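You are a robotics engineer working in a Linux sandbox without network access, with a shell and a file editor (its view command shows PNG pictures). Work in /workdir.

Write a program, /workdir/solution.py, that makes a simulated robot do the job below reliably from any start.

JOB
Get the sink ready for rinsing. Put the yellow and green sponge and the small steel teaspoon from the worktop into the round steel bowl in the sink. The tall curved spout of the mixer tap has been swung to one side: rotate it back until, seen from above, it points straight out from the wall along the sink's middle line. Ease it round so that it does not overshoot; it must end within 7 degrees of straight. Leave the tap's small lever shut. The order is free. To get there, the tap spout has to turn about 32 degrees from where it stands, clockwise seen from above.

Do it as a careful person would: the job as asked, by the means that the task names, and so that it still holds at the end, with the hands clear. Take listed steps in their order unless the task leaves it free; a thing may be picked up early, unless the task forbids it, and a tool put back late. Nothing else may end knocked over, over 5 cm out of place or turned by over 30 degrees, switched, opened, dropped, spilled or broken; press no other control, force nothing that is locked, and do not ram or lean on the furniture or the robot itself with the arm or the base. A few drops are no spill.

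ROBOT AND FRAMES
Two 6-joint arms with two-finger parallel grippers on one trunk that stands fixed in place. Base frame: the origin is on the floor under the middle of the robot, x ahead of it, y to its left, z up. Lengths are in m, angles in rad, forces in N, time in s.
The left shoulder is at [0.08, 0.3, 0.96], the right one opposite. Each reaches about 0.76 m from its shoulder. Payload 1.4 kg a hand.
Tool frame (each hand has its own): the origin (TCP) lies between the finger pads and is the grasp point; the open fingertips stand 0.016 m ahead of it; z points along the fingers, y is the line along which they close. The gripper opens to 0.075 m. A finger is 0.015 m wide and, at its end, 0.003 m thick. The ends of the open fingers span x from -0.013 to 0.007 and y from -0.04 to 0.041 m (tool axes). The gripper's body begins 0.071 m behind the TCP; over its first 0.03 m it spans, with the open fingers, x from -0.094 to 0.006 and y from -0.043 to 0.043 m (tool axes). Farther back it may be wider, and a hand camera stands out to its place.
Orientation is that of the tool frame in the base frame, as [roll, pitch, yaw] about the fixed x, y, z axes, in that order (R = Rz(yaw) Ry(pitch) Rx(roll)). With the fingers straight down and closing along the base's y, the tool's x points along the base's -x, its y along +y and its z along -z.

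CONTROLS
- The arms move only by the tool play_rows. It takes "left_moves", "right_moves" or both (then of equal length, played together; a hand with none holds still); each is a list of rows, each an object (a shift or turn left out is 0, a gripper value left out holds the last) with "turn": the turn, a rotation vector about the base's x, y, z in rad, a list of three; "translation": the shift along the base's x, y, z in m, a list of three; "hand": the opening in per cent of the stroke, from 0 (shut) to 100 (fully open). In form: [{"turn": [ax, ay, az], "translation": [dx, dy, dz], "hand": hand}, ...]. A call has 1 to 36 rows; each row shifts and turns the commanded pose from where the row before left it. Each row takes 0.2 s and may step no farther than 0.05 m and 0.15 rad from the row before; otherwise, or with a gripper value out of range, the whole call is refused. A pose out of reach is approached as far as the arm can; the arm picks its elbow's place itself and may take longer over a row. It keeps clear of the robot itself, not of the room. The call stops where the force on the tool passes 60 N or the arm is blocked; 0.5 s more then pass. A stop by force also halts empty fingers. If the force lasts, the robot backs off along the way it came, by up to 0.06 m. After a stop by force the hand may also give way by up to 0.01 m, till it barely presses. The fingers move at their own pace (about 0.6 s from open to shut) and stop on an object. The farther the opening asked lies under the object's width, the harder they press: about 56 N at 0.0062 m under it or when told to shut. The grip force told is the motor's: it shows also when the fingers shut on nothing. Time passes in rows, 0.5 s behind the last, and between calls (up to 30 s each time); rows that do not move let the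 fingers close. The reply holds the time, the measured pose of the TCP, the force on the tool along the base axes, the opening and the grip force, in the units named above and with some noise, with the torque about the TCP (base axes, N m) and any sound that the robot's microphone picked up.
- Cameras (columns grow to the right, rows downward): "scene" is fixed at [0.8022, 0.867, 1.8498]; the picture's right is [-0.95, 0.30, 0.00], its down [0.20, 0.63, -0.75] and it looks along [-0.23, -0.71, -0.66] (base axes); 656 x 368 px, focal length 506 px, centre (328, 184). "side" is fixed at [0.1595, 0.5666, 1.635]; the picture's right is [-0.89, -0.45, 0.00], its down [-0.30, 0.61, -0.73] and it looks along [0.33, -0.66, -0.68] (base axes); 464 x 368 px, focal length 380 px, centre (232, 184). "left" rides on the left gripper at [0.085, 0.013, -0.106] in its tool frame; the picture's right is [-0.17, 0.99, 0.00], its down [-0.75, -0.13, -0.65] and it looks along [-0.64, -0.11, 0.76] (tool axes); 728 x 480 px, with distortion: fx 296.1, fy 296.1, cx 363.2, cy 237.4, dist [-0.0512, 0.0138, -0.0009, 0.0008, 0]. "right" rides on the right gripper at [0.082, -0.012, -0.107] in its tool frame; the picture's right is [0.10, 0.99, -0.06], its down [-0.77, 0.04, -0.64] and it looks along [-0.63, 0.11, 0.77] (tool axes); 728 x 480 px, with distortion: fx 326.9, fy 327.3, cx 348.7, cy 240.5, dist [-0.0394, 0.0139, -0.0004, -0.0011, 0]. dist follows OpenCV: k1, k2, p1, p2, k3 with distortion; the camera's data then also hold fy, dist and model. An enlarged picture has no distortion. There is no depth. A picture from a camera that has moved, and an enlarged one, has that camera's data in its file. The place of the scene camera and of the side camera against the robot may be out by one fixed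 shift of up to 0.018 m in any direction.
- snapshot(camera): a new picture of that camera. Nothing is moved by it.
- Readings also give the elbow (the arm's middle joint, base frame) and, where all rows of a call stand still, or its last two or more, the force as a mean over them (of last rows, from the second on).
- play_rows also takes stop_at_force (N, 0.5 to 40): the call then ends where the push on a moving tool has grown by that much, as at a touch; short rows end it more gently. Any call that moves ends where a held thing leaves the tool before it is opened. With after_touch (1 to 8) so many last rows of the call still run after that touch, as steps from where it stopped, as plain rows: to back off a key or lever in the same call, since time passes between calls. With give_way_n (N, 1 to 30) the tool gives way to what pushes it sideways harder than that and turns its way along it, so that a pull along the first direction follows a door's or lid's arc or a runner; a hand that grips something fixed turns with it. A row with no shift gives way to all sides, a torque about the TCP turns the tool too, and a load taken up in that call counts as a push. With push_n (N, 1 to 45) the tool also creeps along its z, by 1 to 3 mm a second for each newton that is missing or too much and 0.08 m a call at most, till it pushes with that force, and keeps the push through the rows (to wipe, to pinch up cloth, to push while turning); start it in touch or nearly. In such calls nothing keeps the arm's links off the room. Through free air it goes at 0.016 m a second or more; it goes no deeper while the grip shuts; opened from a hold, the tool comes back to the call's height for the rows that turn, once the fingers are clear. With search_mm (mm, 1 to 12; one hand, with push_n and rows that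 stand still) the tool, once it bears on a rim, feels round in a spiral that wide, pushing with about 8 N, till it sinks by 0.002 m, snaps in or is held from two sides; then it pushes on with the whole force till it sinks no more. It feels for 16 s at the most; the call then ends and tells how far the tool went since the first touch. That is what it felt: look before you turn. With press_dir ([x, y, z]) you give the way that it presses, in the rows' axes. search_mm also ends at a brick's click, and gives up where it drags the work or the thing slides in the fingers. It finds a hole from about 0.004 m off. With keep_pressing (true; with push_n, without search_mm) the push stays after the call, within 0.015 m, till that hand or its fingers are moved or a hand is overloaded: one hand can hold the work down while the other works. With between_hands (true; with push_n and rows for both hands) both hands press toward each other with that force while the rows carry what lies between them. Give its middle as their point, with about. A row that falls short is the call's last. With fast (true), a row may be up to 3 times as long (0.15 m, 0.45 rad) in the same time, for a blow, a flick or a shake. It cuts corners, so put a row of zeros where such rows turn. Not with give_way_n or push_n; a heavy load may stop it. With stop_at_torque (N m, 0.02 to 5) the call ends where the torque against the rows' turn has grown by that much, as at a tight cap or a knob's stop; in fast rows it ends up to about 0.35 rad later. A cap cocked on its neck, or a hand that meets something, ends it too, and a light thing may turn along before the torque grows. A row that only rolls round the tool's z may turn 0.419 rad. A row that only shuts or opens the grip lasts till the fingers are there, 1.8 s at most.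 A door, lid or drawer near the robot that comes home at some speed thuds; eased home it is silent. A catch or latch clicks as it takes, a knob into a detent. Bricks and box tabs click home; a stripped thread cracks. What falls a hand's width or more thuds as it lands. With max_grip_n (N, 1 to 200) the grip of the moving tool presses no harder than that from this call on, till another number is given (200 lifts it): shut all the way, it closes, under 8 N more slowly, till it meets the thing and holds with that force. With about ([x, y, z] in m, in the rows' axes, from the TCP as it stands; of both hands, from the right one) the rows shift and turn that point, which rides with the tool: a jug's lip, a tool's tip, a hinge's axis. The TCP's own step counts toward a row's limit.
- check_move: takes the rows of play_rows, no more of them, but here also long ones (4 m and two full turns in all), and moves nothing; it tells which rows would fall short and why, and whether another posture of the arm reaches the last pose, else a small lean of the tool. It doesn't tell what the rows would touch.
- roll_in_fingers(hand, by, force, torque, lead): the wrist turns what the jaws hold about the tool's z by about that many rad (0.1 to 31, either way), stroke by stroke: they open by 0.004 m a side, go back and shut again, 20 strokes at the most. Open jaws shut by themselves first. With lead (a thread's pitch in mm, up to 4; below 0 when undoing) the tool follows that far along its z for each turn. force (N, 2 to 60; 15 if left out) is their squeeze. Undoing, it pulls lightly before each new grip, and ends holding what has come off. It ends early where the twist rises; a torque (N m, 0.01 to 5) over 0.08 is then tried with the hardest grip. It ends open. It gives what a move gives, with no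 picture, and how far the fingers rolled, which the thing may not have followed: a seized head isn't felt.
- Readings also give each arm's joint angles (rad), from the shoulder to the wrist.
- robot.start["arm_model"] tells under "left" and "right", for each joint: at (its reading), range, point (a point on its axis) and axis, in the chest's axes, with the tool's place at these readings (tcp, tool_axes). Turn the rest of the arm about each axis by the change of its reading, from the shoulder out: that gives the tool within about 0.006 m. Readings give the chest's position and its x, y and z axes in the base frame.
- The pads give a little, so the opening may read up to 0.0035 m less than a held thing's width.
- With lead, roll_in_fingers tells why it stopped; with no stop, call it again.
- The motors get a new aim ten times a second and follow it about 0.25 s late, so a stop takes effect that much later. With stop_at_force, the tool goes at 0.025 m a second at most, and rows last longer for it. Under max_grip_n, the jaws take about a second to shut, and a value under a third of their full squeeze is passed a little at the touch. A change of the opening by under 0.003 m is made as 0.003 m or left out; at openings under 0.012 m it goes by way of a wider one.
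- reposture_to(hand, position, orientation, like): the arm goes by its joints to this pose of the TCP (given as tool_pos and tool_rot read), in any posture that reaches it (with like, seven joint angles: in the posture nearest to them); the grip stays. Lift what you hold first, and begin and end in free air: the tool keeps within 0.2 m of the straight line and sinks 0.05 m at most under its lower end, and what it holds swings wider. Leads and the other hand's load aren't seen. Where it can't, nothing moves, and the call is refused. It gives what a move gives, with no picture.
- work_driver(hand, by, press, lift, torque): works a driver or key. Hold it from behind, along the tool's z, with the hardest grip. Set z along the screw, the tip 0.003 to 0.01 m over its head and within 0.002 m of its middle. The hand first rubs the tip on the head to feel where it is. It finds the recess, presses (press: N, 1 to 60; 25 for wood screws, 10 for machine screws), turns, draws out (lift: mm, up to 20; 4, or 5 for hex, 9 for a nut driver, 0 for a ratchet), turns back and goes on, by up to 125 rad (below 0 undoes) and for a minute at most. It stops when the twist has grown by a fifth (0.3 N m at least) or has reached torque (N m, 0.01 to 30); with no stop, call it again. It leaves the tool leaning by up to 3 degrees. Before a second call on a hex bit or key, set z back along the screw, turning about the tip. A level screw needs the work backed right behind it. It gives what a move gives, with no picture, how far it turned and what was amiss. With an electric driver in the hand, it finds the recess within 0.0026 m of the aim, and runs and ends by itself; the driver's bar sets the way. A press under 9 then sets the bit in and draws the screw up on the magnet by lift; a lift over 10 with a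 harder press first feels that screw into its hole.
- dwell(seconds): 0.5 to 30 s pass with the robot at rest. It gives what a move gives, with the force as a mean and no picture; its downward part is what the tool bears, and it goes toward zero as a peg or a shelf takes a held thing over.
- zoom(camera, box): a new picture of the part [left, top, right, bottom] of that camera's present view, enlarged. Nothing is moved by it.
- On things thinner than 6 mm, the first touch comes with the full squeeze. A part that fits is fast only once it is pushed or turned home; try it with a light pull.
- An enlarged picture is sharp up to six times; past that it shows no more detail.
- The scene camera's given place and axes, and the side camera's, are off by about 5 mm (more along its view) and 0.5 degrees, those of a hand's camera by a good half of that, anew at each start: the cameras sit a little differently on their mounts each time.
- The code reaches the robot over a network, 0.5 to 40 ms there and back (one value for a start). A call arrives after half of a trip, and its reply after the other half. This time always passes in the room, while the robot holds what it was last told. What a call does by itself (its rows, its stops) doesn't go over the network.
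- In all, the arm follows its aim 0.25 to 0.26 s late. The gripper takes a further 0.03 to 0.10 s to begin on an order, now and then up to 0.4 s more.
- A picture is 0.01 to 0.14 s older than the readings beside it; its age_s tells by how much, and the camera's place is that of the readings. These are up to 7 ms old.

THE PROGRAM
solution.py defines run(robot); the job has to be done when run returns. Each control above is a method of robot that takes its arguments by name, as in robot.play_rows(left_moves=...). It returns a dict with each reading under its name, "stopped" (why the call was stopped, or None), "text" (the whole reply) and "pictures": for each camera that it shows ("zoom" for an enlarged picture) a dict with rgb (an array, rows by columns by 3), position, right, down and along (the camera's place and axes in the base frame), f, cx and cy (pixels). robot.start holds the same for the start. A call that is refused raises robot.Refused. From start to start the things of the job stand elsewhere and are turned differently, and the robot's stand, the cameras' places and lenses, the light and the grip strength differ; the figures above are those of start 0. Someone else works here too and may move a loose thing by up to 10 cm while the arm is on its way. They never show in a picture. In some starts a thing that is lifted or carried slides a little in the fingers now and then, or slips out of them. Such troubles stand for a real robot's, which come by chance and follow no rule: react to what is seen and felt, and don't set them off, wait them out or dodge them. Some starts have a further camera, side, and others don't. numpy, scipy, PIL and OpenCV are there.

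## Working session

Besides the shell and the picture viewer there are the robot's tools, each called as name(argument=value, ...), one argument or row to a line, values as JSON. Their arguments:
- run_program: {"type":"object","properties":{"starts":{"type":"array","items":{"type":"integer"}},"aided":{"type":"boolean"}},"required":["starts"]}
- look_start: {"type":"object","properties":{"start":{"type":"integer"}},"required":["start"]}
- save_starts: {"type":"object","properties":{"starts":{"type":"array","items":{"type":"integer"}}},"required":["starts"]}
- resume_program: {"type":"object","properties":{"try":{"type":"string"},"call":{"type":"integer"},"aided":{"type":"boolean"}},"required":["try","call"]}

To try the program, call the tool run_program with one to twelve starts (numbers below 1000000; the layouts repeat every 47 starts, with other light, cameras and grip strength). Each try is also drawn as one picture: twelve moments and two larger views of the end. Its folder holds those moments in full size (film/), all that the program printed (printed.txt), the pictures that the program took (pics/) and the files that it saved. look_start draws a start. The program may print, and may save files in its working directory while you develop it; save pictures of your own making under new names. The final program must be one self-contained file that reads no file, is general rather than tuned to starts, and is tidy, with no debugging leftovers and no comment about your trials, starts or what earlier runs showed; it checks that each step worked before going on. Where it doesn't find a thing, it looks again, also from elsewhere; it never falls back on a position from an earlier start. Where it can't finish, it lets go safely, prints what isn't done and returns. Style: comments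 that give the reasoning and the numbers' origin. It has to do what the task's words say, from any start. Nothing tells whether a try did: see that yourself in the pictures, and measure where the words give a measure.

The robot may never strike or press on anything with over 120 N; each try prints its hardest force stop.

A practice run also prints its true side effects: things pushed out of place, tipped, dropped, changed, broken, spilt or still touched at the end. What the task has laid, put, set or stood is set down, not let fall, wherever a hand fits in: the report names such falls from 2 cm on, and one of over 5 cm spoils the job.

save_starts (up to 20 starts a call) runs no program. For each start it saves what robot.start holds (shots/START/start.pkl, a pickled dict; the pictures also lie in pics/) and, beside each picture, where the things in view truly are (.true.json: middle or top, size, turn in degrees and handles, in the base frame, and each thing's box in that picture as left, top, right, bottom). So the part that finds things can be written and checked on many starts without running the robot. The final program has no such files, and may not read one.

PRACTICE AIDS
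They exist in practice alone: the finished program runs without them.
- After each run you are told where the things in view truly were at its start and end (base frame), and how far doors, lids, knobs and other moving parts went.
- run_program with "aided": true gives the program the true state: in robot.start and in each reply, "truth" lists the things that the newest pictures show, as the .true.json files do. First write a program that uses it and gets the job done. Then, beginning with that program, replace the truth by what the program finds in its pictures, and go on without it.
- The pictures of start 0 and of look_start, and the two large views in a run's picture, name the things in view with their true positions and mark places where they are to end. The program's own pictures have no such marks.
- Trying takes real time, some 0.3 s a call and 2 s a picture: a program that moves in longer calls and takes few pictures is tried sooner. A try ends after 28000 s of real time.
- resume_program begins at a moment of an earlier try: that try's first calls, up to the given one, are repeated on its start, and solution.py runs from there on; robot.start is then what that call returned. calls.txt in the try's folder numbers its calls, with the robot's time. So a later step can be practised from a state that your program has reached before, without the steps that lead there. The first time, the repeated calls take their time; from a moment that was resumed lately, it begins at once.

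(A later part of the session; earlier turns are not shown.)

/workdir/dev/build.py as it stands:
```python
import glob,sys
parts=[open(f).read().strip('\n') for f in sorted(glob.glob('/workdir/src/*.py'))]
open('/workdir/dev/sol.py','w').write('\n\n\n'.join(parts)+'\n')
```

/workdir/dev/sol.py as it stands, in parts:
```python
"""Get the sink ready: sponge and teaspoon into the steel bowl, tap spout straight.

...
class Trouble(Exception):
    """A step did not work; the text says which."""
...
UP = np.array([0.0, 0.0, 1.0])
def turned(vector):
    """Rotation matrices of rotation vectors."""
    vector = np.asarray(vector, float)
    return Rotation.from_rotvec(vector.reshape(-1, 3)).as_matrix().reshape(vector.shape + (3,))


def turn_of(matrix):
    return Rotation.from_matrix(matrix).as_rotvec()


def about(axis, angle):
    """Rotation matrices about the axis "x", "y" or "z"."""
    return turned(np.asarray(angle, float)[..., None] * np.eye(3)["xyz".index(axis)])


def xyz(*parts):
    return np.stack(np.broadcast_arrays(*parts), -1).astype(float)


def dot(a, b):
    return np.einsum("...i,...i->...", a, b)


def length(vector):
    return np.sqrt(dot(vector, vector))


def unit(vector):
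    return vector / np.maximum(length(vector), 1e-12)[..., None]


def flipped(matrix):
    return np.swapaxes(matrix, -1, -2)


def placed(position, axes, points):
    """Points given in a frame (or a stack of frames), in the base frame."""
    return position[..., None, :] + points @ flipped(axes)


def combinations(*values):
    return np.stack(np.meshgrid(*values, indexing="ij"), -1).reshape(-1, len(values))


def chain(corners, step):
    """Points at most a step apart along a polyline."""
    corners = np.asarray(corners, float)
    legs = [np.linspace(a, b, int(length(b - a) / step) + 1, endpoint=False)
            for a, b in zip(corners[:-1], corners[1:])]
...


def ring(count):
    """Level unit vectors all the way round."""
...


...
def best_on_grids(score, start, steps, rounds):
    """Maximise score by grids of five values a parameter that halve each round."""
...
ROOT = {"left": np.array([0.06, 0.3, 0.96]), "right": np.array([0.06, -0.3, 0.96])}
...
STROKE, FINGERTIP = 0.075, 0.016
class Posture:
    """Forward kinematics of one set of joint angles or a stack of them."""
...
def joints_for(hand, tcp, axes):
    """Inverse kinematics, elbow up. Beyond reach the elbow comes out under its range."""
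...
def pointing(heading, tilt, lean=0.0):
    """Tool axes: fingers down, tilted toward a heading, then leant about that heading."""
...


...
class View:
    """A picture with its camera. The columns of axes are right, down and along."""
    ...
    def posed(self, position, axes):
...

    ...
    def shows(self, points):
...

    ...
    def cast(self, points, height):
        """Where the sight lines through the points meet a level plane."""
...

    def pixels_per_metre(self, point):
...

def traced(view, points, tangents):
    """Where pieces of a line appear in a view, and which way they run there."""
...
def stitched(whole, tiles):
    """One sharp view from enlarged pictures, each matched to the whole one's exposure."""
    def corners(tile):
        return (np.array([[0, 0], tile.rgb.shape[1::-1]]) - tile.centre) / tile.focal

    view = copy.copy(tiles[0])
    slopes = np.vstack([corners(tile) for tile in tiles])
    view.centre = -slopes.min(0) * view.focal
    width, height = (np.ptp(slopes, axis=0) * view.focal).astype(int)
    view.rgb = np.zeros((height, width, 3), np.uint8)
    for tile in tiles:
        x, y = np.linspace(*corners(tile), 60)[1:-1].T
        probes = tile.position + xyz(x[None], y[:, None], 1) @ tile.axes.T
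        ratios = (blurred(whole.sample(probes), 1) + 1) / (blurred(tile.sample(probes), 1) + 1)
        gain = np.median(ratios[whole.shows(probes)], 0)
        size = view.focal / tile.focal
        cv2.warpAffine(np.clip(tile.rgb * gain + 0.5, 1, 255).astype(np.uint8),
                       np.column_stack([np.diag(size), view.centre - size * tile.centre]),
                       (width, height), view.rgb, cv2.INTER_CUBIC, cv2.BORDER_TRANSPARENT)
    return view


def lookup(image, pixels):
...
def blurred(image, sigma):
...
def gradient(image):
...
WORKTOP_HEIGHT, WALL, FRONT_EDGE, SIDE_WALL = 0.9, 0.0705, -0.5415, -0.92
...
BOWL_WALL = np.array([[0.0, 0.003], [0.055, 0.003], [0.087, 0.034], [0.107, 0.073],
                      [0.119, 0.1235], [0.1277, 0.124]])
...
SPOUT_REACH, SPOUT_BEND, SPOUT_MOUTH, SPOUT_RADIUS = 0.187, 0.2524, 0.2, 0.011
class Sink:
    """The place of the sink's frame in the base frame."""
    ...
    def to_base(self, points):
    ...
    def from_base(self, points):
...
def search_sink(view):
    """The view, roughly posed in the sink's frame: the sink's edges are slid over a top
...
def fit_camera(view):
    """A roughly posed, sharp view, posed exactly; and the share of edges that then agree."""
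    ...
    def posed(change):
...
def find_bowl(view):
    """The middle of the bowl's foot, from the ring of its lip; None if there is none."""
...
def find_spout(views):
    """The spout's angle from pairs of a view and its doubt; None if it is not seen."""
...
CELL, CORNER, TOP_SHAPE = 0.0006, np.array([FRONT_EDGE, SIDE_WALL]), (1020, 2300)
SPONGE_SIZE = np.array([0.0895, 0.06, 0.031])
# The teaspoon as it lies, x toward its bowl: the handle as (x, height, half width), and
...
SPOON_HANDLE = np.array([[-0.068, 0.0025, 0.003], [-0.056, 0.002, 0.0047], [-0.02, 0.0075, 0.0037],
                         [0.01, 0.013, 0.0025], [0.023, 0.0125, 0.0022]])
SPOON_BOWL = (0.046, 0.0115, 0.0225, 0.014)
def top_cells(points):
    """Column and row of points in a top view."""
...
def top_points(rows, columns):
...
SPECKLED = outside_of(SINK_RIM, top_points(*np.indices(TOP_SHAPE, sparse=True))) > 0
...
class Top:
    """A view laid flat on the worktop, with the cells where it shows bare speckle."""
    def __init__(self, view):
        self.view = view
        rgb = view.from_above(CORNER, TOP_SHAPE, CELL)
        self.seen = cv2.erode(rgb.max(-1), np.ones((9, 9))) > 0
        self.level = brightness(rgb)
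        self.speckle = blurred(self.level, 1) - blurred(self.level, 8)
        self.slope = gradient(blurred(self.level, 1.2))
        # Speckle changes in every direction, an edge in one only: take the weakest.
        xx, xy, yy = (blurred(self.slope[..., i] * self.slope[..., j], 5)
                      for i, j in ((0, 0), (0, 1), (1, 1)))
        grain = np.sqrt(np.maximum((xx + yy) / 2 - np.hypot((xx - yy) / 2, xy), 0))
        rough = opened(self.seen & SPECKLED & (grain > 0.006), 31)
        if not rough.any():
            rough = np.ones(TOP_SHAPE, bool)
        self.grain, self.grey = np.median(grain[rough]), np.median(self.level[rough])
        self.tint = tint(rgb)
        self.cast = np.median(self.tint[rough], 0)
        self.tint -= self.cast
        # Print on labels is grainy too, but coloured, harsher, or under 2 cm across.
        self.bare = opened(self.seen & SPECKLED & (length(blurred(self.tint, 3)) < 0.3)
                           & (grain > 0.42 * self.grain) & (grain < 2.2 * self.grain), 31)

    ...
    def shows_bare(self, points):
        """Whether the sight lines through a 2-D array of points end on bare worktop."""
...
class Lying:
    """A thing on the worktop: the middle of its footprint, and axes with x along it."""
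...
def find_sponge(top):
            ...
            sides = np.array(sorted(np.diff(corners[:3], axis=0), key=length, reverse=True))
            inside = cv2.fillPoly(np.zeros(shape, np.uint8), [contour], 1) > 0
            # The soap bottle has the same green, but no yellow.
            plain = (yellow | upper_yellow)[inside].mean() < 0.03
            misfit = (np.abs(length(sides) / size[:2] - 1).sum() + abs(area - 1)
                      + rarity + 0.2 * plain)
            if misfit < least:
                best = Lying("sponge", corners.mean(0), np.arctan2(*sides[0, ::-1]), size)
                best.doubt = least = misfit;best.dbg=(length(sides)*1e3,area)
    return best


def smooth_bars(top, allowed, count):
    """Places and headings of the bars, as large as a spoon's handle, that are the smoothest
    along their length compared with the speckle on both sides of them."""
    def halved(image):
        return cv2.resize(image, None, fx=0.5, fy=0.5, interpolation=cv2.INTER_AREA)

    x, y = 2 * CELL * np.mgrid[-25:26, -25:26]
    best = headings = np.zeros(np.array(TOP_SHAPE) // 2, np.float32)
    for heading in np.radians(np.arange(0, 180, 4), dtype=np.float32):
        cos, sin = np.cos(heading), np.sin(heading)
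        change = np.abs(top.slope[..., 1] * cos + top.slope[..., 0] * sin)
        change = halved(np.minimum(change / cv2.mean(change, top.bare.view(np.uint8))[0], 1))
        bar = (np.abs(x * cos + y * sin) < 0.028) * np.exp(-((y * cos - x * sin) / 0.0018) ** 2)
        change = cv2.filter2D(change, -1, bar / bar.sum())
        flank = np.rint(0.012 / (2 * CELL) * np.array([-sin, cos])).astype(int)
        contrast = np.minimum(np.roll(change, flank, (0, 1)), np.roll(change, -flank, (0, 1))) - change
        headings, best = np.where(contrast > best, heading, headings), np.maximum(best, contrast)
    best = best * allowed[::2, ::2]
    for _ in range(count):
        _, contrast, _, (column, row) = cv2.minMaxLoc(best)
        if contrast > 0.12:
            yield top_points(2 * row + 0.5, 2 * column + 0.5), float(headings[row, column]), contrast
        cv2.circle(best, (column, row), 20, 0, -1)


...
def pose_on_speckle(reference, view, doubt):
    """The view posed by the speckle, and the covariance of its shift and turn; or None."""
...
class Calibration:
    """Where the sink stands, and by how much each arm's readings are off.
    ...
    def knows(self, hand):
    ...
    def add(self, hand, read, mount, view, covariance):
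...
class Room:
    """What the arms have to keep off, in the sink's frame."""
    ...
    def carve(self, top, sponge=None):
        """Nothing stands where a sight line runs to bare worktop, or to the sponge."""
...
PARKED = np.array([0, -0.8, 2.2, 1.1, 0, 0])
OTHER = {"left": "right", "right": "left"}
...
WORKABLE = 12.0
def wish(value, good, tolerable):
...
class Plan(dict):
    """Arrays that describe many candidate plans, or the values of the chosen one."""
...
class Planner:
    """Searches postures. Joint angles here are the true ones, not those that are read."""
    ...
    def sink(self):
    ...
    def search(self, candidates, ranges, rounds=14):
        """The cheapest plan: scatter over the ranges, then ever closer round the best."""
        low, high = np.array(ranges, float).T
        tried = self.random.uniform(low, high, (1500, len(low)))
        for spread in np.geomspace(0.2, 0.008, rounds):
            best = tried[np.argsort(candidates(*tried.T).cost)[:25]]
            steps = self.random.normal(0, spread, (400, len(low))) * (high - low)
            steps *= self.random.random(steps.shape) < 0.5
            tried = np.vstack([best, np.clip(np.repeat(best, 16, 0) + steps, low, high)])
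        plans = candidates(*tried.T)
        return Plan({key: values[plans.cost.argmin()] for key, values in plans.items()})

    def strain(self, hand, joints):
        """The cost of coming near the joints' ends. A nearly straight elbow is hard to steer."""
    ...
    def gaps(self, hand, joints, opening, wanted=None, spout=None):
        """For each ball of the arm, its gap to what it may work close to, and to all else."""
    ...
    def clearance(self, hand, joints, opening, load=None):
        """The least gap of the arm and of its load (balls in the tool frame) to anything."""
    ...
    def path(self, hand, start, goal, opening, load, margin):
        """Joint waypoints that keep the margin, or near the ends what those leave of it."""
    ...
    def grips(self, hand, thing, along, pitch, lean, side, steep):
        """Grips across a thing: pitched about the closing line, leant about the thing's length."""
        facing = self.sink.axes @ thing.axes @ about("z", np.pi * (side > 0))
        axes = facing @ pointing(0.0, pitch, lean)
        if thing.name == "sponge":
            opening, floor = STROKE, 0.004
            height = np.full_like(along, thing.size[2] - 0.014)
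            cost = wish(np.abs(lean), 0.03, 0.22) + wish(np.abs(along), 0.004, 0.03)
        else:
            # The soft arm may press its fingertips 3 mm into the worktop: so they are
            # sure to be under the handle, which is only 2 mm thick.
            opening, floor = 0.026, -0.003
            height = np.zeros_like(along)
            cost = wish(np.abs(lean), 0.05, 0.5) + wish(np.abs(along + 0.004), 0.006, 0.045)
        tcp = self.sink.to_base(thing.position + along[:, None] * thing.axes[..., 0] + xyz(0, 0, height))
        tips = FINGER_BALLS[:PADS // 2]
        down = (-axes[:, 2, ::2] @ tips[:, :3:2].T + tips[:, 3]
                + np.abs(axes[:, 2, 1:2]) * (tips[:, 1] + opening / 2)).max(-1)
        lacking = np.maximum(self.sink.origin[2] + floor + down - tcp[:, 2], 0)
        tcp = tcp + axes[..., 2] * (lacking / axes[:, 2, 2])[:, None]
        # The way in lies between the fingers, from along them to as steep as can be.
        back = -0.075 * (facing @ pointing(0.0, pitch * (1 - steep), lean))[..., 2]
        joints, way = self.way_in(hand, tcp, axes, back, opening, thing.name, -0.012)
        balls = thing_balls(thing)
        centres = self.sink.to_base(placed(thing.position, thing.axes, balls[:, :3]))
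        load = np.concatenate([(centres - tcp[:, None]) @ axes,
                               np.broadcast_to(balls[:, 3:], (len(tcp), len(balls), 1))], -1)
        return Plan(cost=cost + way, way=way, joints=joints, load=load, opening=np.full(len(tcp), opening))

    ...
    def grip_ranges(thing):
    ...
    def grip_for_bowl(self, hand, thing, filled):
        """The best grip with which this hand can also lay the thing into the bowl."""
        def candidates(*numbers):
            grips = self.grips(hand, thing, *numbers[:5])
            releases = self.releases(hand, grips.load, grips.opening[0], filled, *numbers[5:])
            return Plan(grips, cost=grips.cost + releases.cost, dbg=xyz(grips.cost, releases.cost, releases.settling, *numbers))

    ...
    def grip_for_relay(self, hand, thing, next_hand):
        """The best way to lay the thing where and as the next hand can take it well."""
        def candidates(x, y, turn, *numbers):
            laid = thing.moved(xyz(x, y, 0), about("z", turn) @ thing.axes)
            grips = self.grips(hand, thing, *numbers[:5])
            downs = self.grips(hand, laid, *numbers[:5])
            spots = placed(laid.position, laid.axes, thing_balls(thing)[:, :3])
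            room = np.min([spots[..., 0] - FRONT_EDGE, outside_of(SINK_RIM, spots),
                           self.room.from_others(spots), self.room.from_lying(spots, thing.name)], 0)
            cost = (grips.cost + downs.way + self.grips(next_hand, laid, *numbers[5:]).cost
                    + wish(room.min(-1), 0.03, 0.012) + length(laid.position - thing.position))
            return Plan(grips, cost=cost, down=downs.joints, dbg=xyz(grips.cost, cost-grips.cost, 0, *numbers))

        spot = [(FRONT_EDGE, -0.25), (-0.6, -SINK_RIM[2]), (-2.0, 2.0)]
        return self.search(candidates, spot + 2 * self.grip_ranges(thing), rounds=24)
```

```bash
cd /workdir && python3 - <<'EOF'
p='/workdir/src/c_worktop.py';s=open(p).read()
a=s.index('def smooth_bars(')
s=s[:a].replace("best.doubt = least = misfit;best.dbg=(length(sides)*1e3,area)","least = misfit")+'''def smooth_bars(top, allowed):
    """Places and headings of the bars, as large as a spoon's handle, that are the smoothest
    along their length compared with the speckle on both sides of them."""
    def halved(image):
        return cv2.resize(image, None, fx=0.5, fy=0.5, interpolation=cv2.INTER_AREA)

    x, y = 2 * CELL * np.mgrid[-25:26, -25:26]
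    best = headings = np.zeros(np.array(TOP_SHAPE) // 2, np.float32)
    for heading in np.radians(np.arange(0, 180, 4), dtype=np.float32):
        cos, sin = np.cos(heading), np.sin(heading)
        change = np.minimum(np.abs(top.slope[..., 1] * cos + top.slope[..., 0] * sin) / top.grain, 1)
        bar = (np.abs(x * cos + y * sin) < 0.028) * np.exp(-((y * cos - x * sin) / 0.0018) ** 2)
        inside, beside = (cv2.filter2D(halved(image), -1, bar / bar.sum())
                          for image in (change, change * top.bare))
        flank = np.rint(0.012 / (2 * CELL) * np.array([-sin, cos])).astype(int)
        contrast = np.minimum(np.roll(beside, flank, (0, 1)), np.roll(beside, -flank, (0, 1))) - inside
        headings, best = np.where(contrast > best, heading, headings), np.maximum(best, contrast)
    best = best * allowed[::2, ::2]
    for _ in range(12):
        _, contrast, _, (column, row) = cv2.minMaxLoc(best)
        if contrast > 0.15:
            yield top_points(2 * row + 0.5, 2 * column + 0.5), float(headings[row, column])
        cv2.circle(best, (column, row), 25, 0, -1)


def spoon_likeness(top, poses):
    """How much a view looks like the spoon at each pose (x, y, yaw); about 0.9 for the spoon."""
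    places, axes = xyz(*poses.T[:2], 0), about("z", poses[:, 2])

    def slopes(points, tangents):
        """The picture's slope along and across the tangents, in units of the speckle's."""
        pixels, along = traced(top, placed(places, axes, points), tangents @ flipped(axes))
        slope = lookup(top.slope, pixels) / top.grain
        return dot(slope, along), dot(slope, along[..., ::-1] * [1, -1])

    def roughness(points, tangents):
        return np.minimum(np.abs(slopes(points, tangents)[0]), 1).mean(-1)

    def edge(points, tangents):
        along, across = slopes(points, tangents)
        return ((across ** 2 - along ** 2) / (across ** 2 + along ** 2 + 1)).mean(-1)

    def levels(points):
        return lookup(top.level, top.pixels(placed(places, axes, points)))

    def lanes(y):
        return np.vstack([xyz(x, y, z), xyz(x, -y, z)])

    x = np.arange(-0.063, 0.019, 0.0015)
    z, half = (np.interp(x, SPOON_HANDLE[:, 0], SPOON_HANDLE[:, i]) for i in (1, 2))
    lengthwise = np.tile(unit(np.gradient(xyz(x, 0, z), axis=0)), (2, 1))
    middle, radii = xyz(SPOON_BOWL[0], 0, SPOON_BOWL[1]), xyz(*SPOON_BOWL[2:], 0)
    spokes = ring(60)
    hollow = levels(np.vstack([middle + share * radii * spokes[::2] for share in (0.3, 0.55, 0.8)]))
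    surround = spokes * [0.088, 0.032, 0]
    worktop = np.median(levels(surround), -1)
    beyond_end = combinations(np.arange(-0.086, -0.07, 0.0015), [-0.002, 0, 0.002], [0])
    shape = (roughness(lanes(half + 0.006), lengthwise) - roughness(lanes(0.4 * half), lengthwise)
             + 0.4 * edge(lanes(half), lengthwise)
             + 0.6 * edge(middle + radii * spokes, unit(radii * np.cross(UP, spokes)))
             - 0.4 * np.maximum(0.7 - roughness(beyond_end, lengthwise[:1]), 0))
    # The kettle's cord and the soap's nozzle have a like shape. But the spoon lies amid bare
    # worktop, is about as bright as that, and its hollow mirrors both lamps and shade.
    doubts = (0.6 * (1 - top.shows_bare(placed(places, axes, surround)).mean(-1))
              + 1.2 * np.maximum(np.median(levels(lanes(0.4 * half)), -1) - worktop - 0.25, 0)
              + 0.4 * np.maximum(np.abs(np.median(hollow, -1) - worktop) - 0.3, 0)
              + 1.5 * np.maximum(0.2 - hollow.std(-1), 0))
    return shape - doubts


def find_spoon(top):
    """The teaspoon, right of the sink or before it, or None."""
    def score(poses):
        return spoon_likeness(top, poses)

    allowed = top.seen & SPECKLED & (length(blurred(top.tint, 4)) < 0.3)
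    allowed[:, int(top_cells(xyz(0, 0.2, 0))[0]):] = False
    best, most = None, 0.5
    for bar, heading in smooth_bars(top, allowed):
        # The handle slopes, so an oblique view turns it by up to 0.3 rad. Either end may be the bowl.
        turns = heading + np.arange(-0.3, 0.31, 0.04)
        ahead, aside, yaw = combinations(np.arange(0, 0.046, 0.003), [-0.002, 0, 0.002],
                                         np.r_[turns, turns + np.pi]).T
        places = placed(top.view.cast(bar, 0.007), about("z", yaw), xyz(ahead, aside, 0)[:, None])
        poses = np.column_stack([places[:, 0, :2], yaw])
        pose, likeness = best_on_grids(score, poses[score(poses).argmax()], [0.0015, 0.0015, 0.02], 2)
        if likeness > most:
            best, most = Lying("teaspoon", pose[:2], pose[2], SPOON_SIZE), likeness
    return best


FINDERS = {"sponge": find_sponge, "teaspoon": find_spoon}
'''
s=s.replace("SPONGE_SIZE = np.array([0.0895, 0.06, 0.031])","SPONGE_SIZE, SPOON_SIZE = np.array([0.0895, 0.06, 0.031]), np.array([0.137, 0.028, 0.014])")
s=s.replace("self.grain, self.grey = np.median(grain[rough]), np.median(self.level[rough])","self.grain = max(float(np.median(grain[rough])), 0.006)")
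open(p,'w').write(s)

p='/workdir/src/f_planner.py';s=open(p).read()
s=s.replace('''        plans = candidates(*tried.T)
''','''        plans = Plan(candidates(*tried.T), numbers=tried)
''')
s=s.replace('''        lacking = np.maximum(self.sink.origin[2] + floor + down - tcp[:, 2], 0)''','''        lacking = np.maximum(self.sink.to_base(thing.position)[..., 2] + floor + down - tcp[:, 2], 0)''')
s+='''
    def sweep(self, hand, start, end):
        """A way to hold the spout just above its mouth and lead it from one angle to another."""
        shares = np.linspace(0, 1, 6)
        angles = start + shares * (end - start)

        def candidates(first, last, tilt, height, depth):
            askew = first[:, None] + shares * (last - first)[:, None]
            axes = self.sink.axes @ pointing(angles + askew, tilt[:, None])
            tube = xyz(-SPOUT_REACH * np.cos(angles), -SPOUT_REACH * np.sin(angles), height[:, None])
            tcp = self.sink.to_base(tube) + depth[:, None, None] * axes[..., 2]
            # The hand comes and goes along its fingers.
            order = [0, *range(len(shares)), -1]
            back = 0.06 * np.r_[1, 0 * shares, 1][:, None] * axes[:, order, :, 2]
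            joints = joints_for(hand, tcp[:, order] - back, axes[:, order])
            near, far = self.gaps(hand, joints, 0.055, spout=angles[order, None])
            cost = (self.strain(hand, joints).max(-1) + wish(far.min((1, 2)), 0.04, 0.012)
                    + wish(near.min((1, 2)), 0.012, 0.004) + wish(np.abs(askew).max(-1), 0.2, 1.1)
                    + wish(np.abs(tilt - np.pi / 2), 0.15, 0.8) + wish(depth, 0.004, -0.012))
            return Plan(cost=cost, joints=joints)

        return self.search(candidates, [(-1.2, 1.2), (-1.2, 1.2), (0.9, 2.2),
                                        (SPOUT_MOUTH + 0.022, SPOUT_BEND - 0.012), (-0.01, 0.005)])

    def viewpoint(self, hand, mount, spots, worth, margin, earlier=()):
        """A posture from which the hand camera sees the spots best, unlike the earlier ones.

        worth rates the sight of a spot by its distance and the sine of the angle of sight.
        """
        def candidates(*angles):
            joints = xyz(*angles)
            posture = Posture(hand, joints)
            rays = self.sink.to_base(spots) - placed(posture.tcp, posture.axes, mount[0][None])
            in_tool = rays @ posture.axes
            right, down, along = np.moveaxis(in_tool @ mount[1], -1, 0)
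            past_fingers = in_tool @ unit(np.cross([0, 1, 0], 1.5 * FINGERTIP * UP - mount[0])) > 0
            seen = past_fingers & (np.abs(right) < 0.95 * along) & (np.abs(down) < 0.65 * along)
            cost = (self.strain(hand, joints) + 0.1 * length(joints - PARKED)
                    + wish(self.clearance(hand, joints, STROKE), margin + 0.02, margin)
                    - 6 * np.minimum((seen * worth(length(rays), -unit(rays)[..., 2])).sum(-1), 1))
            for before in earlier:
                cost += 3 * np.exp(-length((joints - before) * [2, 1, 1, 1, 1, 0.7]))
            return Plan(cost=cost, joints=joints)

        plan = self.search(candidates, [(-1.2, 1.2), (-0.8, 1), (0.9, 2.5), (0, 1.45), (-0.7, 0.7),
                                        (-1.4, 1.4)])
        if plan.cost > 6:
            raise Trouble(f"the {hand} hand has no free place to look from")
        return plan.joints
'''
open(p,'w').write(s)
EOF
cat > src/g_arms.py <<'EOF'
# ---------------------------------------------------------------- moving an arm

ROW_TIME, MOST_ROWS = 0.2, 36


class Arm:
    """Turns joint paths into rows. All here is as the robot reads it, without the offsets."""

    def __init__(self, robot, hand):
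        self.robot, self.hand, self.reply = robot, hand, robot.start
        self.opening = self.width
        self.take_bearings()
        tcp, axes = self.pose
        camera = View(robot.start["pictures"][hand])
        self.mount = (camera.position - tcp) @ axes, axes.T @ camera.axes

    @property
    def pose(self):
        return (np.array(self.reply[self.hand + "_tool_pos"], float),
                Rotation.from_euler("xyz", self.reply[self.hand + "_tool_rot"]).as_matrix())

    @property
    def width(self):
        return self.reply[self.hand + "_width"]

    def take_bearings(self):
        # aim is what the rows add up to: the pose of the joints in course, shifted by trim.
        self.aim, self.trim = self.pose, np.zeros(6)
        self.course = joints_for(self.hand, *self.aim)

    def send(self, rows, **options):
        try:
            self.reply = self.robot.play_rows(**{self.hand + "_moves": rows}, **options)
        except self.robot.Refused as refusal:
            raise Trouble(f"a move of the {self.hand} arm was refused: {refusal}") from refusal

    def play(self, tcps, axes):
        """Go through the poses, a row each. Two rows at the end let the arm come to rest."""
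        poses = list(zip(tcps, axes))
        poses += poses[-1:] * 2
        while poses:
            batch = poses[:MOST_ROWS]
            self.send([{"translation": (tcp - before[0]).tolist(),
                        "turn": turn_of(frame @ before[1].T).tolist()}
                       for before, (tcp, frame) in zip([self.aim] + batch, batch)])
            self.aim, done = batch[-1], len(batch)
            if self.reply["stopped"]:
                self.take_bearings()
                raise Trouble(f"the {self.hand} arm was stopped: {self.reply['stopped']}")
            if "out of reach" in self.reply["text"]:
                # A row that falls short ends the call: go on from the next one.
                self.aim = self.pose
                done = np.argmin([length(tcp - self.aim[0]) for tcp, _ in batch]) + 1
            poses = poses[done:]

    def follow(self, waypoints, speed, keep_trim=False):
        """Move through joint waypoints, starting and ending gently."""
        joints = chain([self.course, *waypoints], 0.004)
        # A radian of any joint takes as long as 0.3 m of the tool's way.
        steps = np.maximum(length(np.diff(Posture(self.hand, joints).tcp, axis=0)),
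                           0.3 * length(np.diff(joints, axis=0)))
        clock = np.r_[0, np.cumsum(steps)] / speed
        pace = np.convolve(np.ones(int(clock[-1] / ROW_TIME) + 1), np.ones(3))
        shares = np.cumsum(pace) / pace.sum()
        posture = Posture(self.hand, xyz(*(np.interp(shares * clock[-1], clock, angles)
                                           for angles in joints.T)))
        trims = self.trim * (1 - shares[:, None] * (not keep_trim))
        self.play(posture.tcp + trims[:, :3], turned(trims[:, 3:]) @ posture.axes)
        self.course, self.trim = joints[-1], trims[-1]

    def settle(self):
        """The soft joints stop some millimetres off: aim beyond until the reading is right."""
        goal = Posture(self.hand, self.course)
        for _ in range(3):
            tcp, axes = self.pose
            miss = np.r_[goal.tcp - tcp, turn_of(goal.axes @ axes.T)]
            if length(miss[:3]) < 0.0012 and length(miss[3:]) < 0.02:
                break
            most = np.repeat([0.012, 0.05], 3)
            self.trim = np.clip(self.trim + miss, -most, most)
            self.play([goal.tcp + self.trim[:3]], [turned(self.trim[3:]) @ goal.axes])

    def set_fingers(self, opening, force=200):
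        self.send([{"hand": float(np.clip(100 * opening / STROKE, 0, 100))}, {}, {}, {}],
                  max_grip_n=force)
        self.opening = max(opening, self.width)

    def rise(self):
        """Straight up to 1.02 m, over any worktop, before anything is known of the room."""
        tcp, axes = self.aim
        if tcp[2] < 1.0:
            # Far out, the arm reaches that height only with the fingers tilted outward.
            shares = np.linspace(0, 1, 12)[1:]
            self.play(tcp + shares[:, None] * (1.02 - tcp[2]) * UP,
                      about("y", -shares * (0.5 if tcp[0] > 0.35 else 0.1)) @ axes)
            self.course = joints_for(self.hand, *self.aim)
EOF
cat > src/h_job.py <<'EOF'
# ---------------------------------------------------------------------- the job

# Speeds of the tool in m/s: empty, with a load, and near things.
FREE, LADEN, GENTLE = 0.16, 0.1, 0.04
WORKTOP_SPOTS = combinations(np.arange(FRONT_EDGE, WALL, 0.02), np.arange(-0.8, 0.4, 0.02), [0])
RIGHT_OF_SINK = WORKTOP_SPOTS[(WORKTOP_SPOTS[:, 1] < -0.24) & (WORKTOP_SPOTS[:, 0] < -0.06)]
TAP_SPOTS = combinations(np.arange(-0.22, 0.04, 0.02), np.arange(-0.18, 0.08, 0.02),
                         np.arange(0.08, 0.39, 0.02))


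class Job:
    def __init__(self, robot):
        self.robot = robot
        self.arms = {hand: Arm(robot, hand) for hand in ROOT}
        self.loads = dict.fromkeys(ROOT)
        self.room = Room()
        self.reference = self.calibration = self.planner = None
        self.filled = BOWL_WALL[0, 1]

    # ---- moving

    def follow(self, hand, waypoints, speed, keep_trim=False):
        self.arms[hand].follow(waypoints - self.calibration.errors[hand][:6], speed, keep_trim)

    def travel(self, hand, goal):
        arm, load = self.arms[hand], self.loads[hand]
        start = arm.course + self.calibration.errors[hand][:6]
        if length(goal - start) > 0.002:
            # Until it has been measured, a hand may be 3.5 cm from where it is read.
            margin = 0.025 if self.calibration.knows(hand) else 0.05
            corners = self.planner.path(hand, start, goal, arm.opening, load, margin)
            self.follow(hand, corners[1:], FREE if load is None else LADEN)

    def park(self, hand):
        self.travel(hand, PARKED + self.calibration.errors[hand][:6])

    def reach(self, hand, goal):
        self.park(OTHER[hand])
        self.travel(hand, goal)

    # ---- looking

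    def snapshot(self, camera):
        return View(self.robot.snapshot(camera=camera)["pictures"][camera])

    def enlarged(self, camera, whole, spots, detail):
        """The part of a view that shows the spots, with about detail pixels a metre."""
        spots = spots[whole.shows(spots)]
        if len(spots) == 0:
            return whole
        frame = np.array(whole.rgb.shape[1::-1])
        size = np.rint(frame / np.clip(detail / np.median(whole.pixels_per_metre(spots)), 1.5, 6))
        pixels = whole.pixels(spots)
        step = 0.9 * size
        counts = np.ptp(pixels, axis=0) // step + 1
        first = (pixels.min(0) + pixels.max(0) - counts * step) / 2
        tiles = []
        for index in np.unique((pixels - first) // step, axis=0):
            corner = np.clip(first + (index + 0.5) * step - size / 2, 0, frame - size).astype(int)
            box = [int(edge) for edge in (*corner, *corner + size)]
            tile = View(self.robot.zoom(camera=camera, box=box)["pictures"]["zoom"])
            tiles.append(tile.posed(whole.position, whole.axes))
        return stitched(whole, tiles)

    def scene_view(self, spots, detail):
        fitted = self.reference.view
        return self.enlarged("scene", self.snapshot("scene").posed(fitted.position, fitted.axes),
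                             spots, detail)

    def camera_pose(self, hand):
        arm, calibration = self.arms[hand], self.calibration
        return calibration.camera(calibration.sink, calibration.errors[hand], hand,
                                  joints_for(hand, *arm.pose), arm.mount)

    def hand_view(self, hand):
        """A picture of the hand camera. Where it shows the speckle, it is posed by that and
        improves the calibration."""
        arm = self.arms[hand]
        view = self.snapshot(hand).posed(*self.camera_pose(hand))
        measured = pose_on_speckle(self.reference, view,
                                   0.02 if self.calibration.knows(hand) > 1 else 0.055)
        if measured is None:
            return view
        self.calibration.add(hand, joints_for(hand, *arm.pose), arm.mount, *measured)
        return measured[0]

    def overview(self, hand, earlier=()):
        """The worktop right of the sink as this hand sees it from well above."""
        spots = RIGHT_OF_SINK[::5]
        self.reach(hand, self.planner.viewpoint(
            hand, self.arms[hand].mount, spots,
            lambda _, steepness: np.minimum(steepness / 0.6, 1) / len(spots), 0.035, earlier))
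        return Top(self.enlarged(hand, self.hand_view(hand), RIGHT_OF_SINK, 1900))

    # ---- getting ready

    def survey(self):
        """Take both arms out of the picture, and find the sink and what stands around it."""
        for arm in self.arms.values():
            arm.rise()
            arm.follow([PARKED], FREE)
        for _ in range(3):
            given = self.snapshot("scene")
            view, agreement = fit_camera(self.enlarged("scene", search_sink(given),
                                                       np.vstack([WORKTOP_SPOTS, TAP_SPOTS]), 2400))
            if agreement > 0.5:
                break
        else:
            raise Trouble("the sink was not found")
        self.reference = Top(view)
        self.calibration = Calibration(given, view)
        self.planner = Planner(self.room, self.calibration)
        self.note_things(self.reference)
        self.room.carve(self.reference, self.room.lying.get("sponge"))
        self.room.bowl, self.room.spout = find_bowl(view), find_spout([(view, 0.0015)])

    def note_things(self, top):
        for name, finder in FINDERS.items():
            thing = finder(top)
            if thing:
                self.room.lying[name] = thing

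    def calibrate(self, hand):
        """Look closely at bare worktop from four postures that differ as much as may be."""
        bare = WORKTOP_SPOTS[self.reference.shows_bare(WORKTOP_SPOTS[None])[0]][::3]
        earlier = []
        while self.calibration.knows(hand) < 4 and len(earlier) < 8:
            # Full marks for 25 spots (3 dm²) seen as well as from 0.3 m straight above.
            earlier.append(self.planner.viewpoint(
                hand, self.arms[hand].mount, bare,
                lambda distance, steepness: np.clip(0.3 * steepness / distance, 0, 1) ** 2 / 25,
                0.03 if self.calibration.knows(hand) else 0.055, earlier))
            self.reach(hand, earlier[-1])
            self.hand_view(hand)
        if not self.calibration.knows(hand):
            raise Trouble(f"the {hand} hand's camera could not be matched to the worktop")

    # ---- sponge and teaspoon

    def find(self, name):
        """Where a thing lies on the worktop, by the scene camera or else by either hand's."""
        for hand in ROOT:
            self.park(hand)
        self.room.lying.pop(name, None)
        for look in (lambda: Top(self.scene_view(RIGHT_OF_SINK, 2400)),
                     lambda: self.overview("right"), lambda: self.overview("left")):
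            thing = FINDERS[name](look())
            if thing:
                self.room.lying[name] = thing
                return thing
        raise Trouble(f"the {name} was not found on the worktop")

    def choose(self, thing, may_relay):
        """The hand and the plan that get the thing into the bowl, or a step nearer to it."""
        planner = self.planner
        options = [(plan.cost, hand, plan) for hand in ROOT
                   for plan in [planner.grip_for_bowl(hand, thing, self.filled)]]
        # Laying it down and taking it anew is worth as much as four just tolerable things.
        if min(option[0] for option in options) > 4 and may_relay:
            nearest = min(ROOT, key=lambda hand: length(planner.sink.to_base(self.room.bowl) - ROOT[hand]))
            options += [(plan.cost + 4, hand, plan) for hand in ROOT
                        for plan in [planner.grip_for_relay(hand, thing, nearest)]]
        cost, hand, plan = min(options, key=lambda option: option[0])
        if cost > WORKABLE:
            raise Trouble(f"no hand can get a safe grip on the {thing.name}")
        return hand, plan

    def hover(self, thing, may_relay):
        """Bring a hand over the thing, until its camera sees it where the plan has it."""
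        for _ in range(4):
            hand, plan = self.choose(thing, may_relay)
            # The camera has to look between the fingers.
            self.arms[hand].set_fingers(max(plan.opening, 0.05))
            self.reach(hand, plan.joints[0])
            around = thing.position + combinations(*[np.linspace(-0.1, 0.1, 11)] * 2, [0])
            view = self.enlarged(hand, self.hand_view(hand), around, 2000)
            seen = FINDERS[thing.name](Top(view))
            if (seen and length(seen.position - thing.position) < 0.012
                    and abs(seen.axes[:, 0] @ thing.axes[:, 1]) < 0.12):
                if thing.name == "sponge" and seen.axes[:, 0] @ thing.axes[:, 0] < 0:
                    seen.axes = seen.axes @ about("z", np.pi)
                if seen.axes[:, 0] @ thing.axes[:, 0] > 0:
                    # Its place counts from the camera, so what the calibration misses cancels.
                    position, axes = self.camera_pose(hand)
                    seen.position = position + axes @ view.axes.T @ (seen.position - view.position)
                    grips = self.planner.grips(hand, seen, *plan.numbers[:5, None])
                    return hand, Plan(plan, joints=grips.joints[0])
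            thing = self.room.lying[thing.name] = seen or self.find(thing.name)
        raise Trouble(f"the {thing.name} does not stay where it was seen")

    def take(self, hand, name, plan):
        arm = self.arms[hand]
        arm.set_fingers(plan.opening)
        # The last check of the aim is made just clear of the thing.
        self.follow(hand, plan.joints[:2 if name == "sponge" else 3], GENTLE)
        arm.settle()
        self.follow(hand, plan.joints[2:], GENTLE, keep_trim=True)
        arm.set_fingers(0, GRIP_FORCE[name])
        self.room.lying.pop(name, None)
        self.loads[hand] = plan.load
        self.follow(hand, plan.joints[::-1], GENTLE)
        self.check_grip(hand, name)

    def check_grip(self, hand, name):
        if self.arms[hand].width < LEAST_WIDTH[name]:
            raise Trouble(f"the {name} is not in the {hand} hand")

    def lay(self, hand, name, joints, opening):
        """Carry the load along a way in, open the fingers where it rests, and back out."""
        arm = self.arms[hand]
        self.travel(hand, joints[0])
        self.check_grip(hand, name)
        self.follow(hand, joints[1:3], LADEN)
        arm.settle()
        self.follow(hand, joints[3:], GENTLE, keep_trim=True)
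        self.check_grip(hand, name)
        arm.set_fingers(opening)
        self.loads[hand] = None
        self.follow(hand, joints[::-1], LADEN)

    def put_in_bowl(self, name):
        relays = 0
        for _ in range(3):
            thing = self.room.lying.get(name) or self.find(name)
            hand, plan = self.hover(thing, relays < 2)
            if "down" not in plan:
                release = self.planner.release(hand, plan.load, plan.opening, self.filled)
            self.take(hand, name, plan)
            if "down" in plan:
                self.lay(hand, name, plan.down, plan.opening)
                relays += 1
                continue
            self.lay(hand, name, release.joints, plan.opening)
            self.look_into_bowl(hand)
            self.filled += thing.size[2]
            return

    def look_into_bowl(self, hand):
        spots = self.room.bowl + np.vstack([0.05 * ring(8), 0.085 * ring(8) + 0.035 * UP])
        self.reach(hand, self.planner.viewpoint(hand, self.arms[hand].mount, spots,
                                                lambda _, steepness: steepness ** 2 / len(spots), 0.025))
        view = self.enlarged(hand, self.hand_view(hand), spots, 1500)
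        return view

    # ---- the tap

    def measure_spout(self):
        views = []
        for hand in ROOT:
            self.park(hand)
        for hand in ROOT:
            whole = self.snapshot(hand).posed(*self.camera_pose(hand))
            views.append((self.enlarged(hand, whole, TAP_SPOTS, 1000), 0.012))
        angle = find_spout(views + [(self.scene_view(TAP_SPOTS, 1200), 0.0015)])
        if angle is None:
            raise Trouble("the spout was not found")
        self.room.spout = angle
        return angle

    def straighten_spout(self):
        for _ in range(5):
            angle = self.measure_spout()
            if abs(angle) < np.radians(2.6):
                return
            plans = {hand: self.planner.sweep(hand, angle, 0.0) for hand in ROOT}
            hand = min(plans, key=lambda hand: plans[hand].cost)
            arm, joints = self.arms[hand], plans[hand].joints
            if plans[hand].cost > WORKABLE:
                raise Trouble("no hand reaches the spout")
            arm.set_fingers(0.055)
            self.reach(hand, joints[0])
            self.follow(hand, joints[1:2], GENTLE)
            arm.settle()
            arm.set_fingers(0, GRIP_FORCE["spout"])
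            self.check_grip(hand, "spout")
            self.follow(hand, joints[2:-1], 0.02, keep_trim=True)
            self.room.spout = 0.0
            arm.set_fingers(0.055)
            self.follow(hand, joints[-1:], GENTLE)


GRIP_FORCE = {"sponge": 8, "teaspoon": 30, "spout": 8}
LEAST_WIDTH = {"sponge": 0.008, "teaspoon": 0.0008, "spout": 0.012}


def run(robot):
    job = Job(robot)
    job.survey()
    job.calibrate("right")
    job.room.carve(job.overview("right"), job.room.lying.get("sponge"))
    job.calibrate("left")
    job.put_in_bowl("sponge")
    job.put_in_bowl("teaspoon")
    job.straighten_spout()
EOF
python3 - <<'EOF'
p='/workdir/src/f_planner.py';s=open(p).read()
s=s.replace('''        def candidates(x, y, turn, *numbers):
''','''        def candidates(*numbers):
            x, y, turn = numbers[10:]
''').replace("laid, *numbers[5:]).cost","laid, *numbers[5:10]).cost").replace("spot + 2 * self.grip_ranges(thing)","2 * self.grip_ranges(thing) + spot")
open(p,'w').write(s)
EOF
cat > dev/hooks.py <<'EOF'


# ======================= DEV HOOKS (not part of the final program) =======================
import pickle as _pk, time as _tm, traceback as _tb, functools as _ft
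np.set_printoptions(precision=1, suppress=True, linewidth=200)
_S = dict(job=None, truth={}, views=[], clock=0, t0=_tm.time())
def _p(*a): print('%4.0f' % _S['clock'], *a, flush=True)
class _Rob:
    def __init__(s, r): s.r = r; s.start = r.start; s.Refused = r.Refused; s.note(r.start)
    def note(s, x):
        for t in x.get('truth') or []: _S['truth'][t['name']] = t
        _S['clock'] = x.get('clock', _S['clock']); return x
    def __getattr__(s, n): return lambda **k: s.note(getattr(s.r, n)(**k))
def _T():
    if 'T' not in _S:
        try:
            T = _S['truth']; sp = T['tap spout']; pv = np.array(sp['pivot']); v = np.array(sp['handles'][0]) - pv
            _S['T'] = Sink(pv[0], pv[1], T['teaspoon']['foot_top_z'][0], np.arctan2(-v[1], -v[0]) - np.radians(sp['now']), (sp['centre'][2] - T['steel mixing bowl']['foot_top_z'][0]) / 0.4357)
        except KeyError: return None
    return _S['T']
def _keep(tag, v):
    d = dict(v.__dict__); d['rgb'] = cv2.imencode('.jpg', v.rgb, [1, 97, cv2.IMWRITE_JPEG_SAMPLING_FACTOR, cv2.IMWRITE_JPEG_SAMPLING_FACTOR_444])[1]
    _S['views'].append((tag, _S['clock'], d, copy.deepcopy(_S['truth'])))
def _wrap(owner, name, after):
    f = owner[name] if isinstance(owner, dict) else getattr(owner, name)
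    def g(*a, **k):
        r = f(*a, **k)
        try: after(r, *a, **k)
        except Exception: _tb.print_exc()
        return r
    owner.__setitem__(name, g) if isinstance(owner, dict) else setattr(owner, name, g)
def _found(name):
    def after(r, top, *a, **k):
        t = _S['truth'].get(name); e = ''
        if r and t and _T(): e = 'err %s' % ((r.position - _T().from_base(np.array(t['centre'])))[:2] * 1e3)
        _p('find', name, r and (r.position[:2] * 1e3, round(float(np.degrees(turn_of(r.axes)[2])))), e, sorted(_S.pop('like', []))[::-1][:3])
    return after
for _n in list(FINDERS): _wrap(FINDERS, _n, _found(_n))
_wrap(globals(), 'best_on_grids', lambda r, f, *a: len(r[0]) == 3 and _S.setdefault('like', []).append(round(float(r[1]), 2)))
_wrap(globals(), 'fit_camera', lambda r, v: (_p('fit', '%.2f' % r[1]), _keep('ref', r[0])))
_wrap(globals(), 'find_bowl', lambda r, v: _p('bowl', r is not None and r[:2] * 1e3))
_wrap(globals(), 'spout_support', lambda r, v, a, d: _S.setdefault('sp', []).append('%.1f/%.2f' % (np.degrees(a[r.argmax()]), r.max())))
_wrap(globals(), 'find_spout', lambda r, v: _p('spout', r is not None and '%.1f' % np.degrees(r), *_S.pop('sp'), 'true', _S['truth'].get('tap spout', {}).get('now')))
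_wrap(globals(), 'pose_on_speckle', lambda r, ref, v, d: _p('speckle', 'FAIL' if r is None else '%s %s sd %.1f' % ((r[0].position - v.position) * 1e3, np.degrees(turn_of(r[0].axes @ v.axes.T)), np.sqrt(np.trace(r[1][:3, :3])) * 1e3)))
_wrap(Calibration, 'add', lambda r, c, h, *a: _p('  cal', h, c.knows(h), '%.1f' % length(c.last), (c.sink.numbers - _T().numbers) * 1e3 if _T() else '', np.degrees(c.errors[h][:6])))
_wrap(Job, 'enlarged', lambda r, j, cam, *a: j.reference and _keep(cam + '+', r))
_wrap(Job, 'hand_view', lambda r, j, h: _keep(h, r))
_wrap(Job, 'choose', lambda r, j, th, *a: _p('choose', th.name, r[0], 'relay' if 'down' in r[1] else 'direct', '%.1f' % r[1].cost, 'along %.0f pitch %.0f lean %.0f' % (r[1].numbers[0] * 1e3, *np.degrees(r[1].numbers[1:3]))))
_wrap(Planner, 'release', lambda r, *a: _p('release %.1f fall %.0f' % (r.cost, r.settling * 1e3), r.numbers[:2] * 1e3, np.degrees(r.numbers[2:5])))
_wrap(Planner, 'sweep', lambda r, p, h, *a: _p('sweep', h, '%.1f' % r.cost, np.degrees(r.numbers[:3]), r.numbers[3:] * 1e3))
_wrap(Planner, 'path', lambda r, p, h, *a: len(r) > 2 and _p('   detour', h, '%.1f vs %.1f' % (length(np.diff(r, axis=0)).sum(), length(r[-1] - r[0]))))
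def _st(a):
    return 'miss %s F %s w %.1f' % ((a.pose[0] - Posture(a.hand, a.course).tcp) * 1e3, np.array(a.reply[a.hand + '_force']), a.width * 1e3)
_wrap(Arm, 'follow', lambda r, a, w, sp, *k: sp < FREE and _p('   follow', a.hand, sp, _st(a)))
_wrap(Arm, 'settle', lambda r, a: _p('   settle', a.trim[:3] * 1e3, _st(a)))
def _fingers(r, a, o, f=200):
    _p('   fingers', a.hand, '%.0f' % (o * 1e3), f, _st(a), a.reply[a.hand + '_grasp_force'])
_wrap(Arm, 'set_fingers', _fingers)
def _snap(tag):
    def after(r, j, h, *a):
        _keep(tag, j.snapshot(h).posed(*j.camera_pose(h)))
    return after
if SNAPS: _wrap(Job, 'check_grip', _snap('grip'))
_wrap(Arm, 'send', lambda r, a, rows, **k: (a.reply['stopped'] or 'reach' in a.reply['text'] or 'sound' in a.reply['text'] or 'heard' in a.reply['text']) and _p('!!', [l for l in a.reply['text'].split('\n') if not l.startswith(('left_', 'right_', 'chest', 'clock'))]))
_wrap(Job, '__init__', lambda r, j, rob: _S.update(job=j))
Trouble.__init__ = lambda s, *a: (Exception.__init__(s, *a), _p('TROUBLE', *a))[0]
_run = run
def run(robot):
    try: _run(_Rob(robot))
    except Exception: print(_tb.format_exc()[-1500:])
    j = _S['job']
    _pk.dump(dict(views=_S['views'], T=_T() and _T().numbers, heights=j.room.heights, sightings=j.calibration and j.calibration.sightings, sink=j.calibration and j.calibration.sink.numbers, errors=j.calibration and j.calibration.errors, given=j.calibration and (j.calibration.given.position, j.calibration.given.axes)), open('log.pkl', 'wb'))
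    _p('real %.0fs' % (_tm.time() - _S['t0']))
EOF
cat > dev/mk.sh <<'EOF'
cd /workdir/dev && python3 build.py && (cat sol.py; echo "SNAPS=${1:-0}"; cat hooks.py) > ../solution.py && python3 -c "import sys;sys.path.insert(0,'/workdir');import solution" && wc -l ../solution.py
EOF
bash dev/mk.sh 1
```

```text
1679 ../solution.py
```

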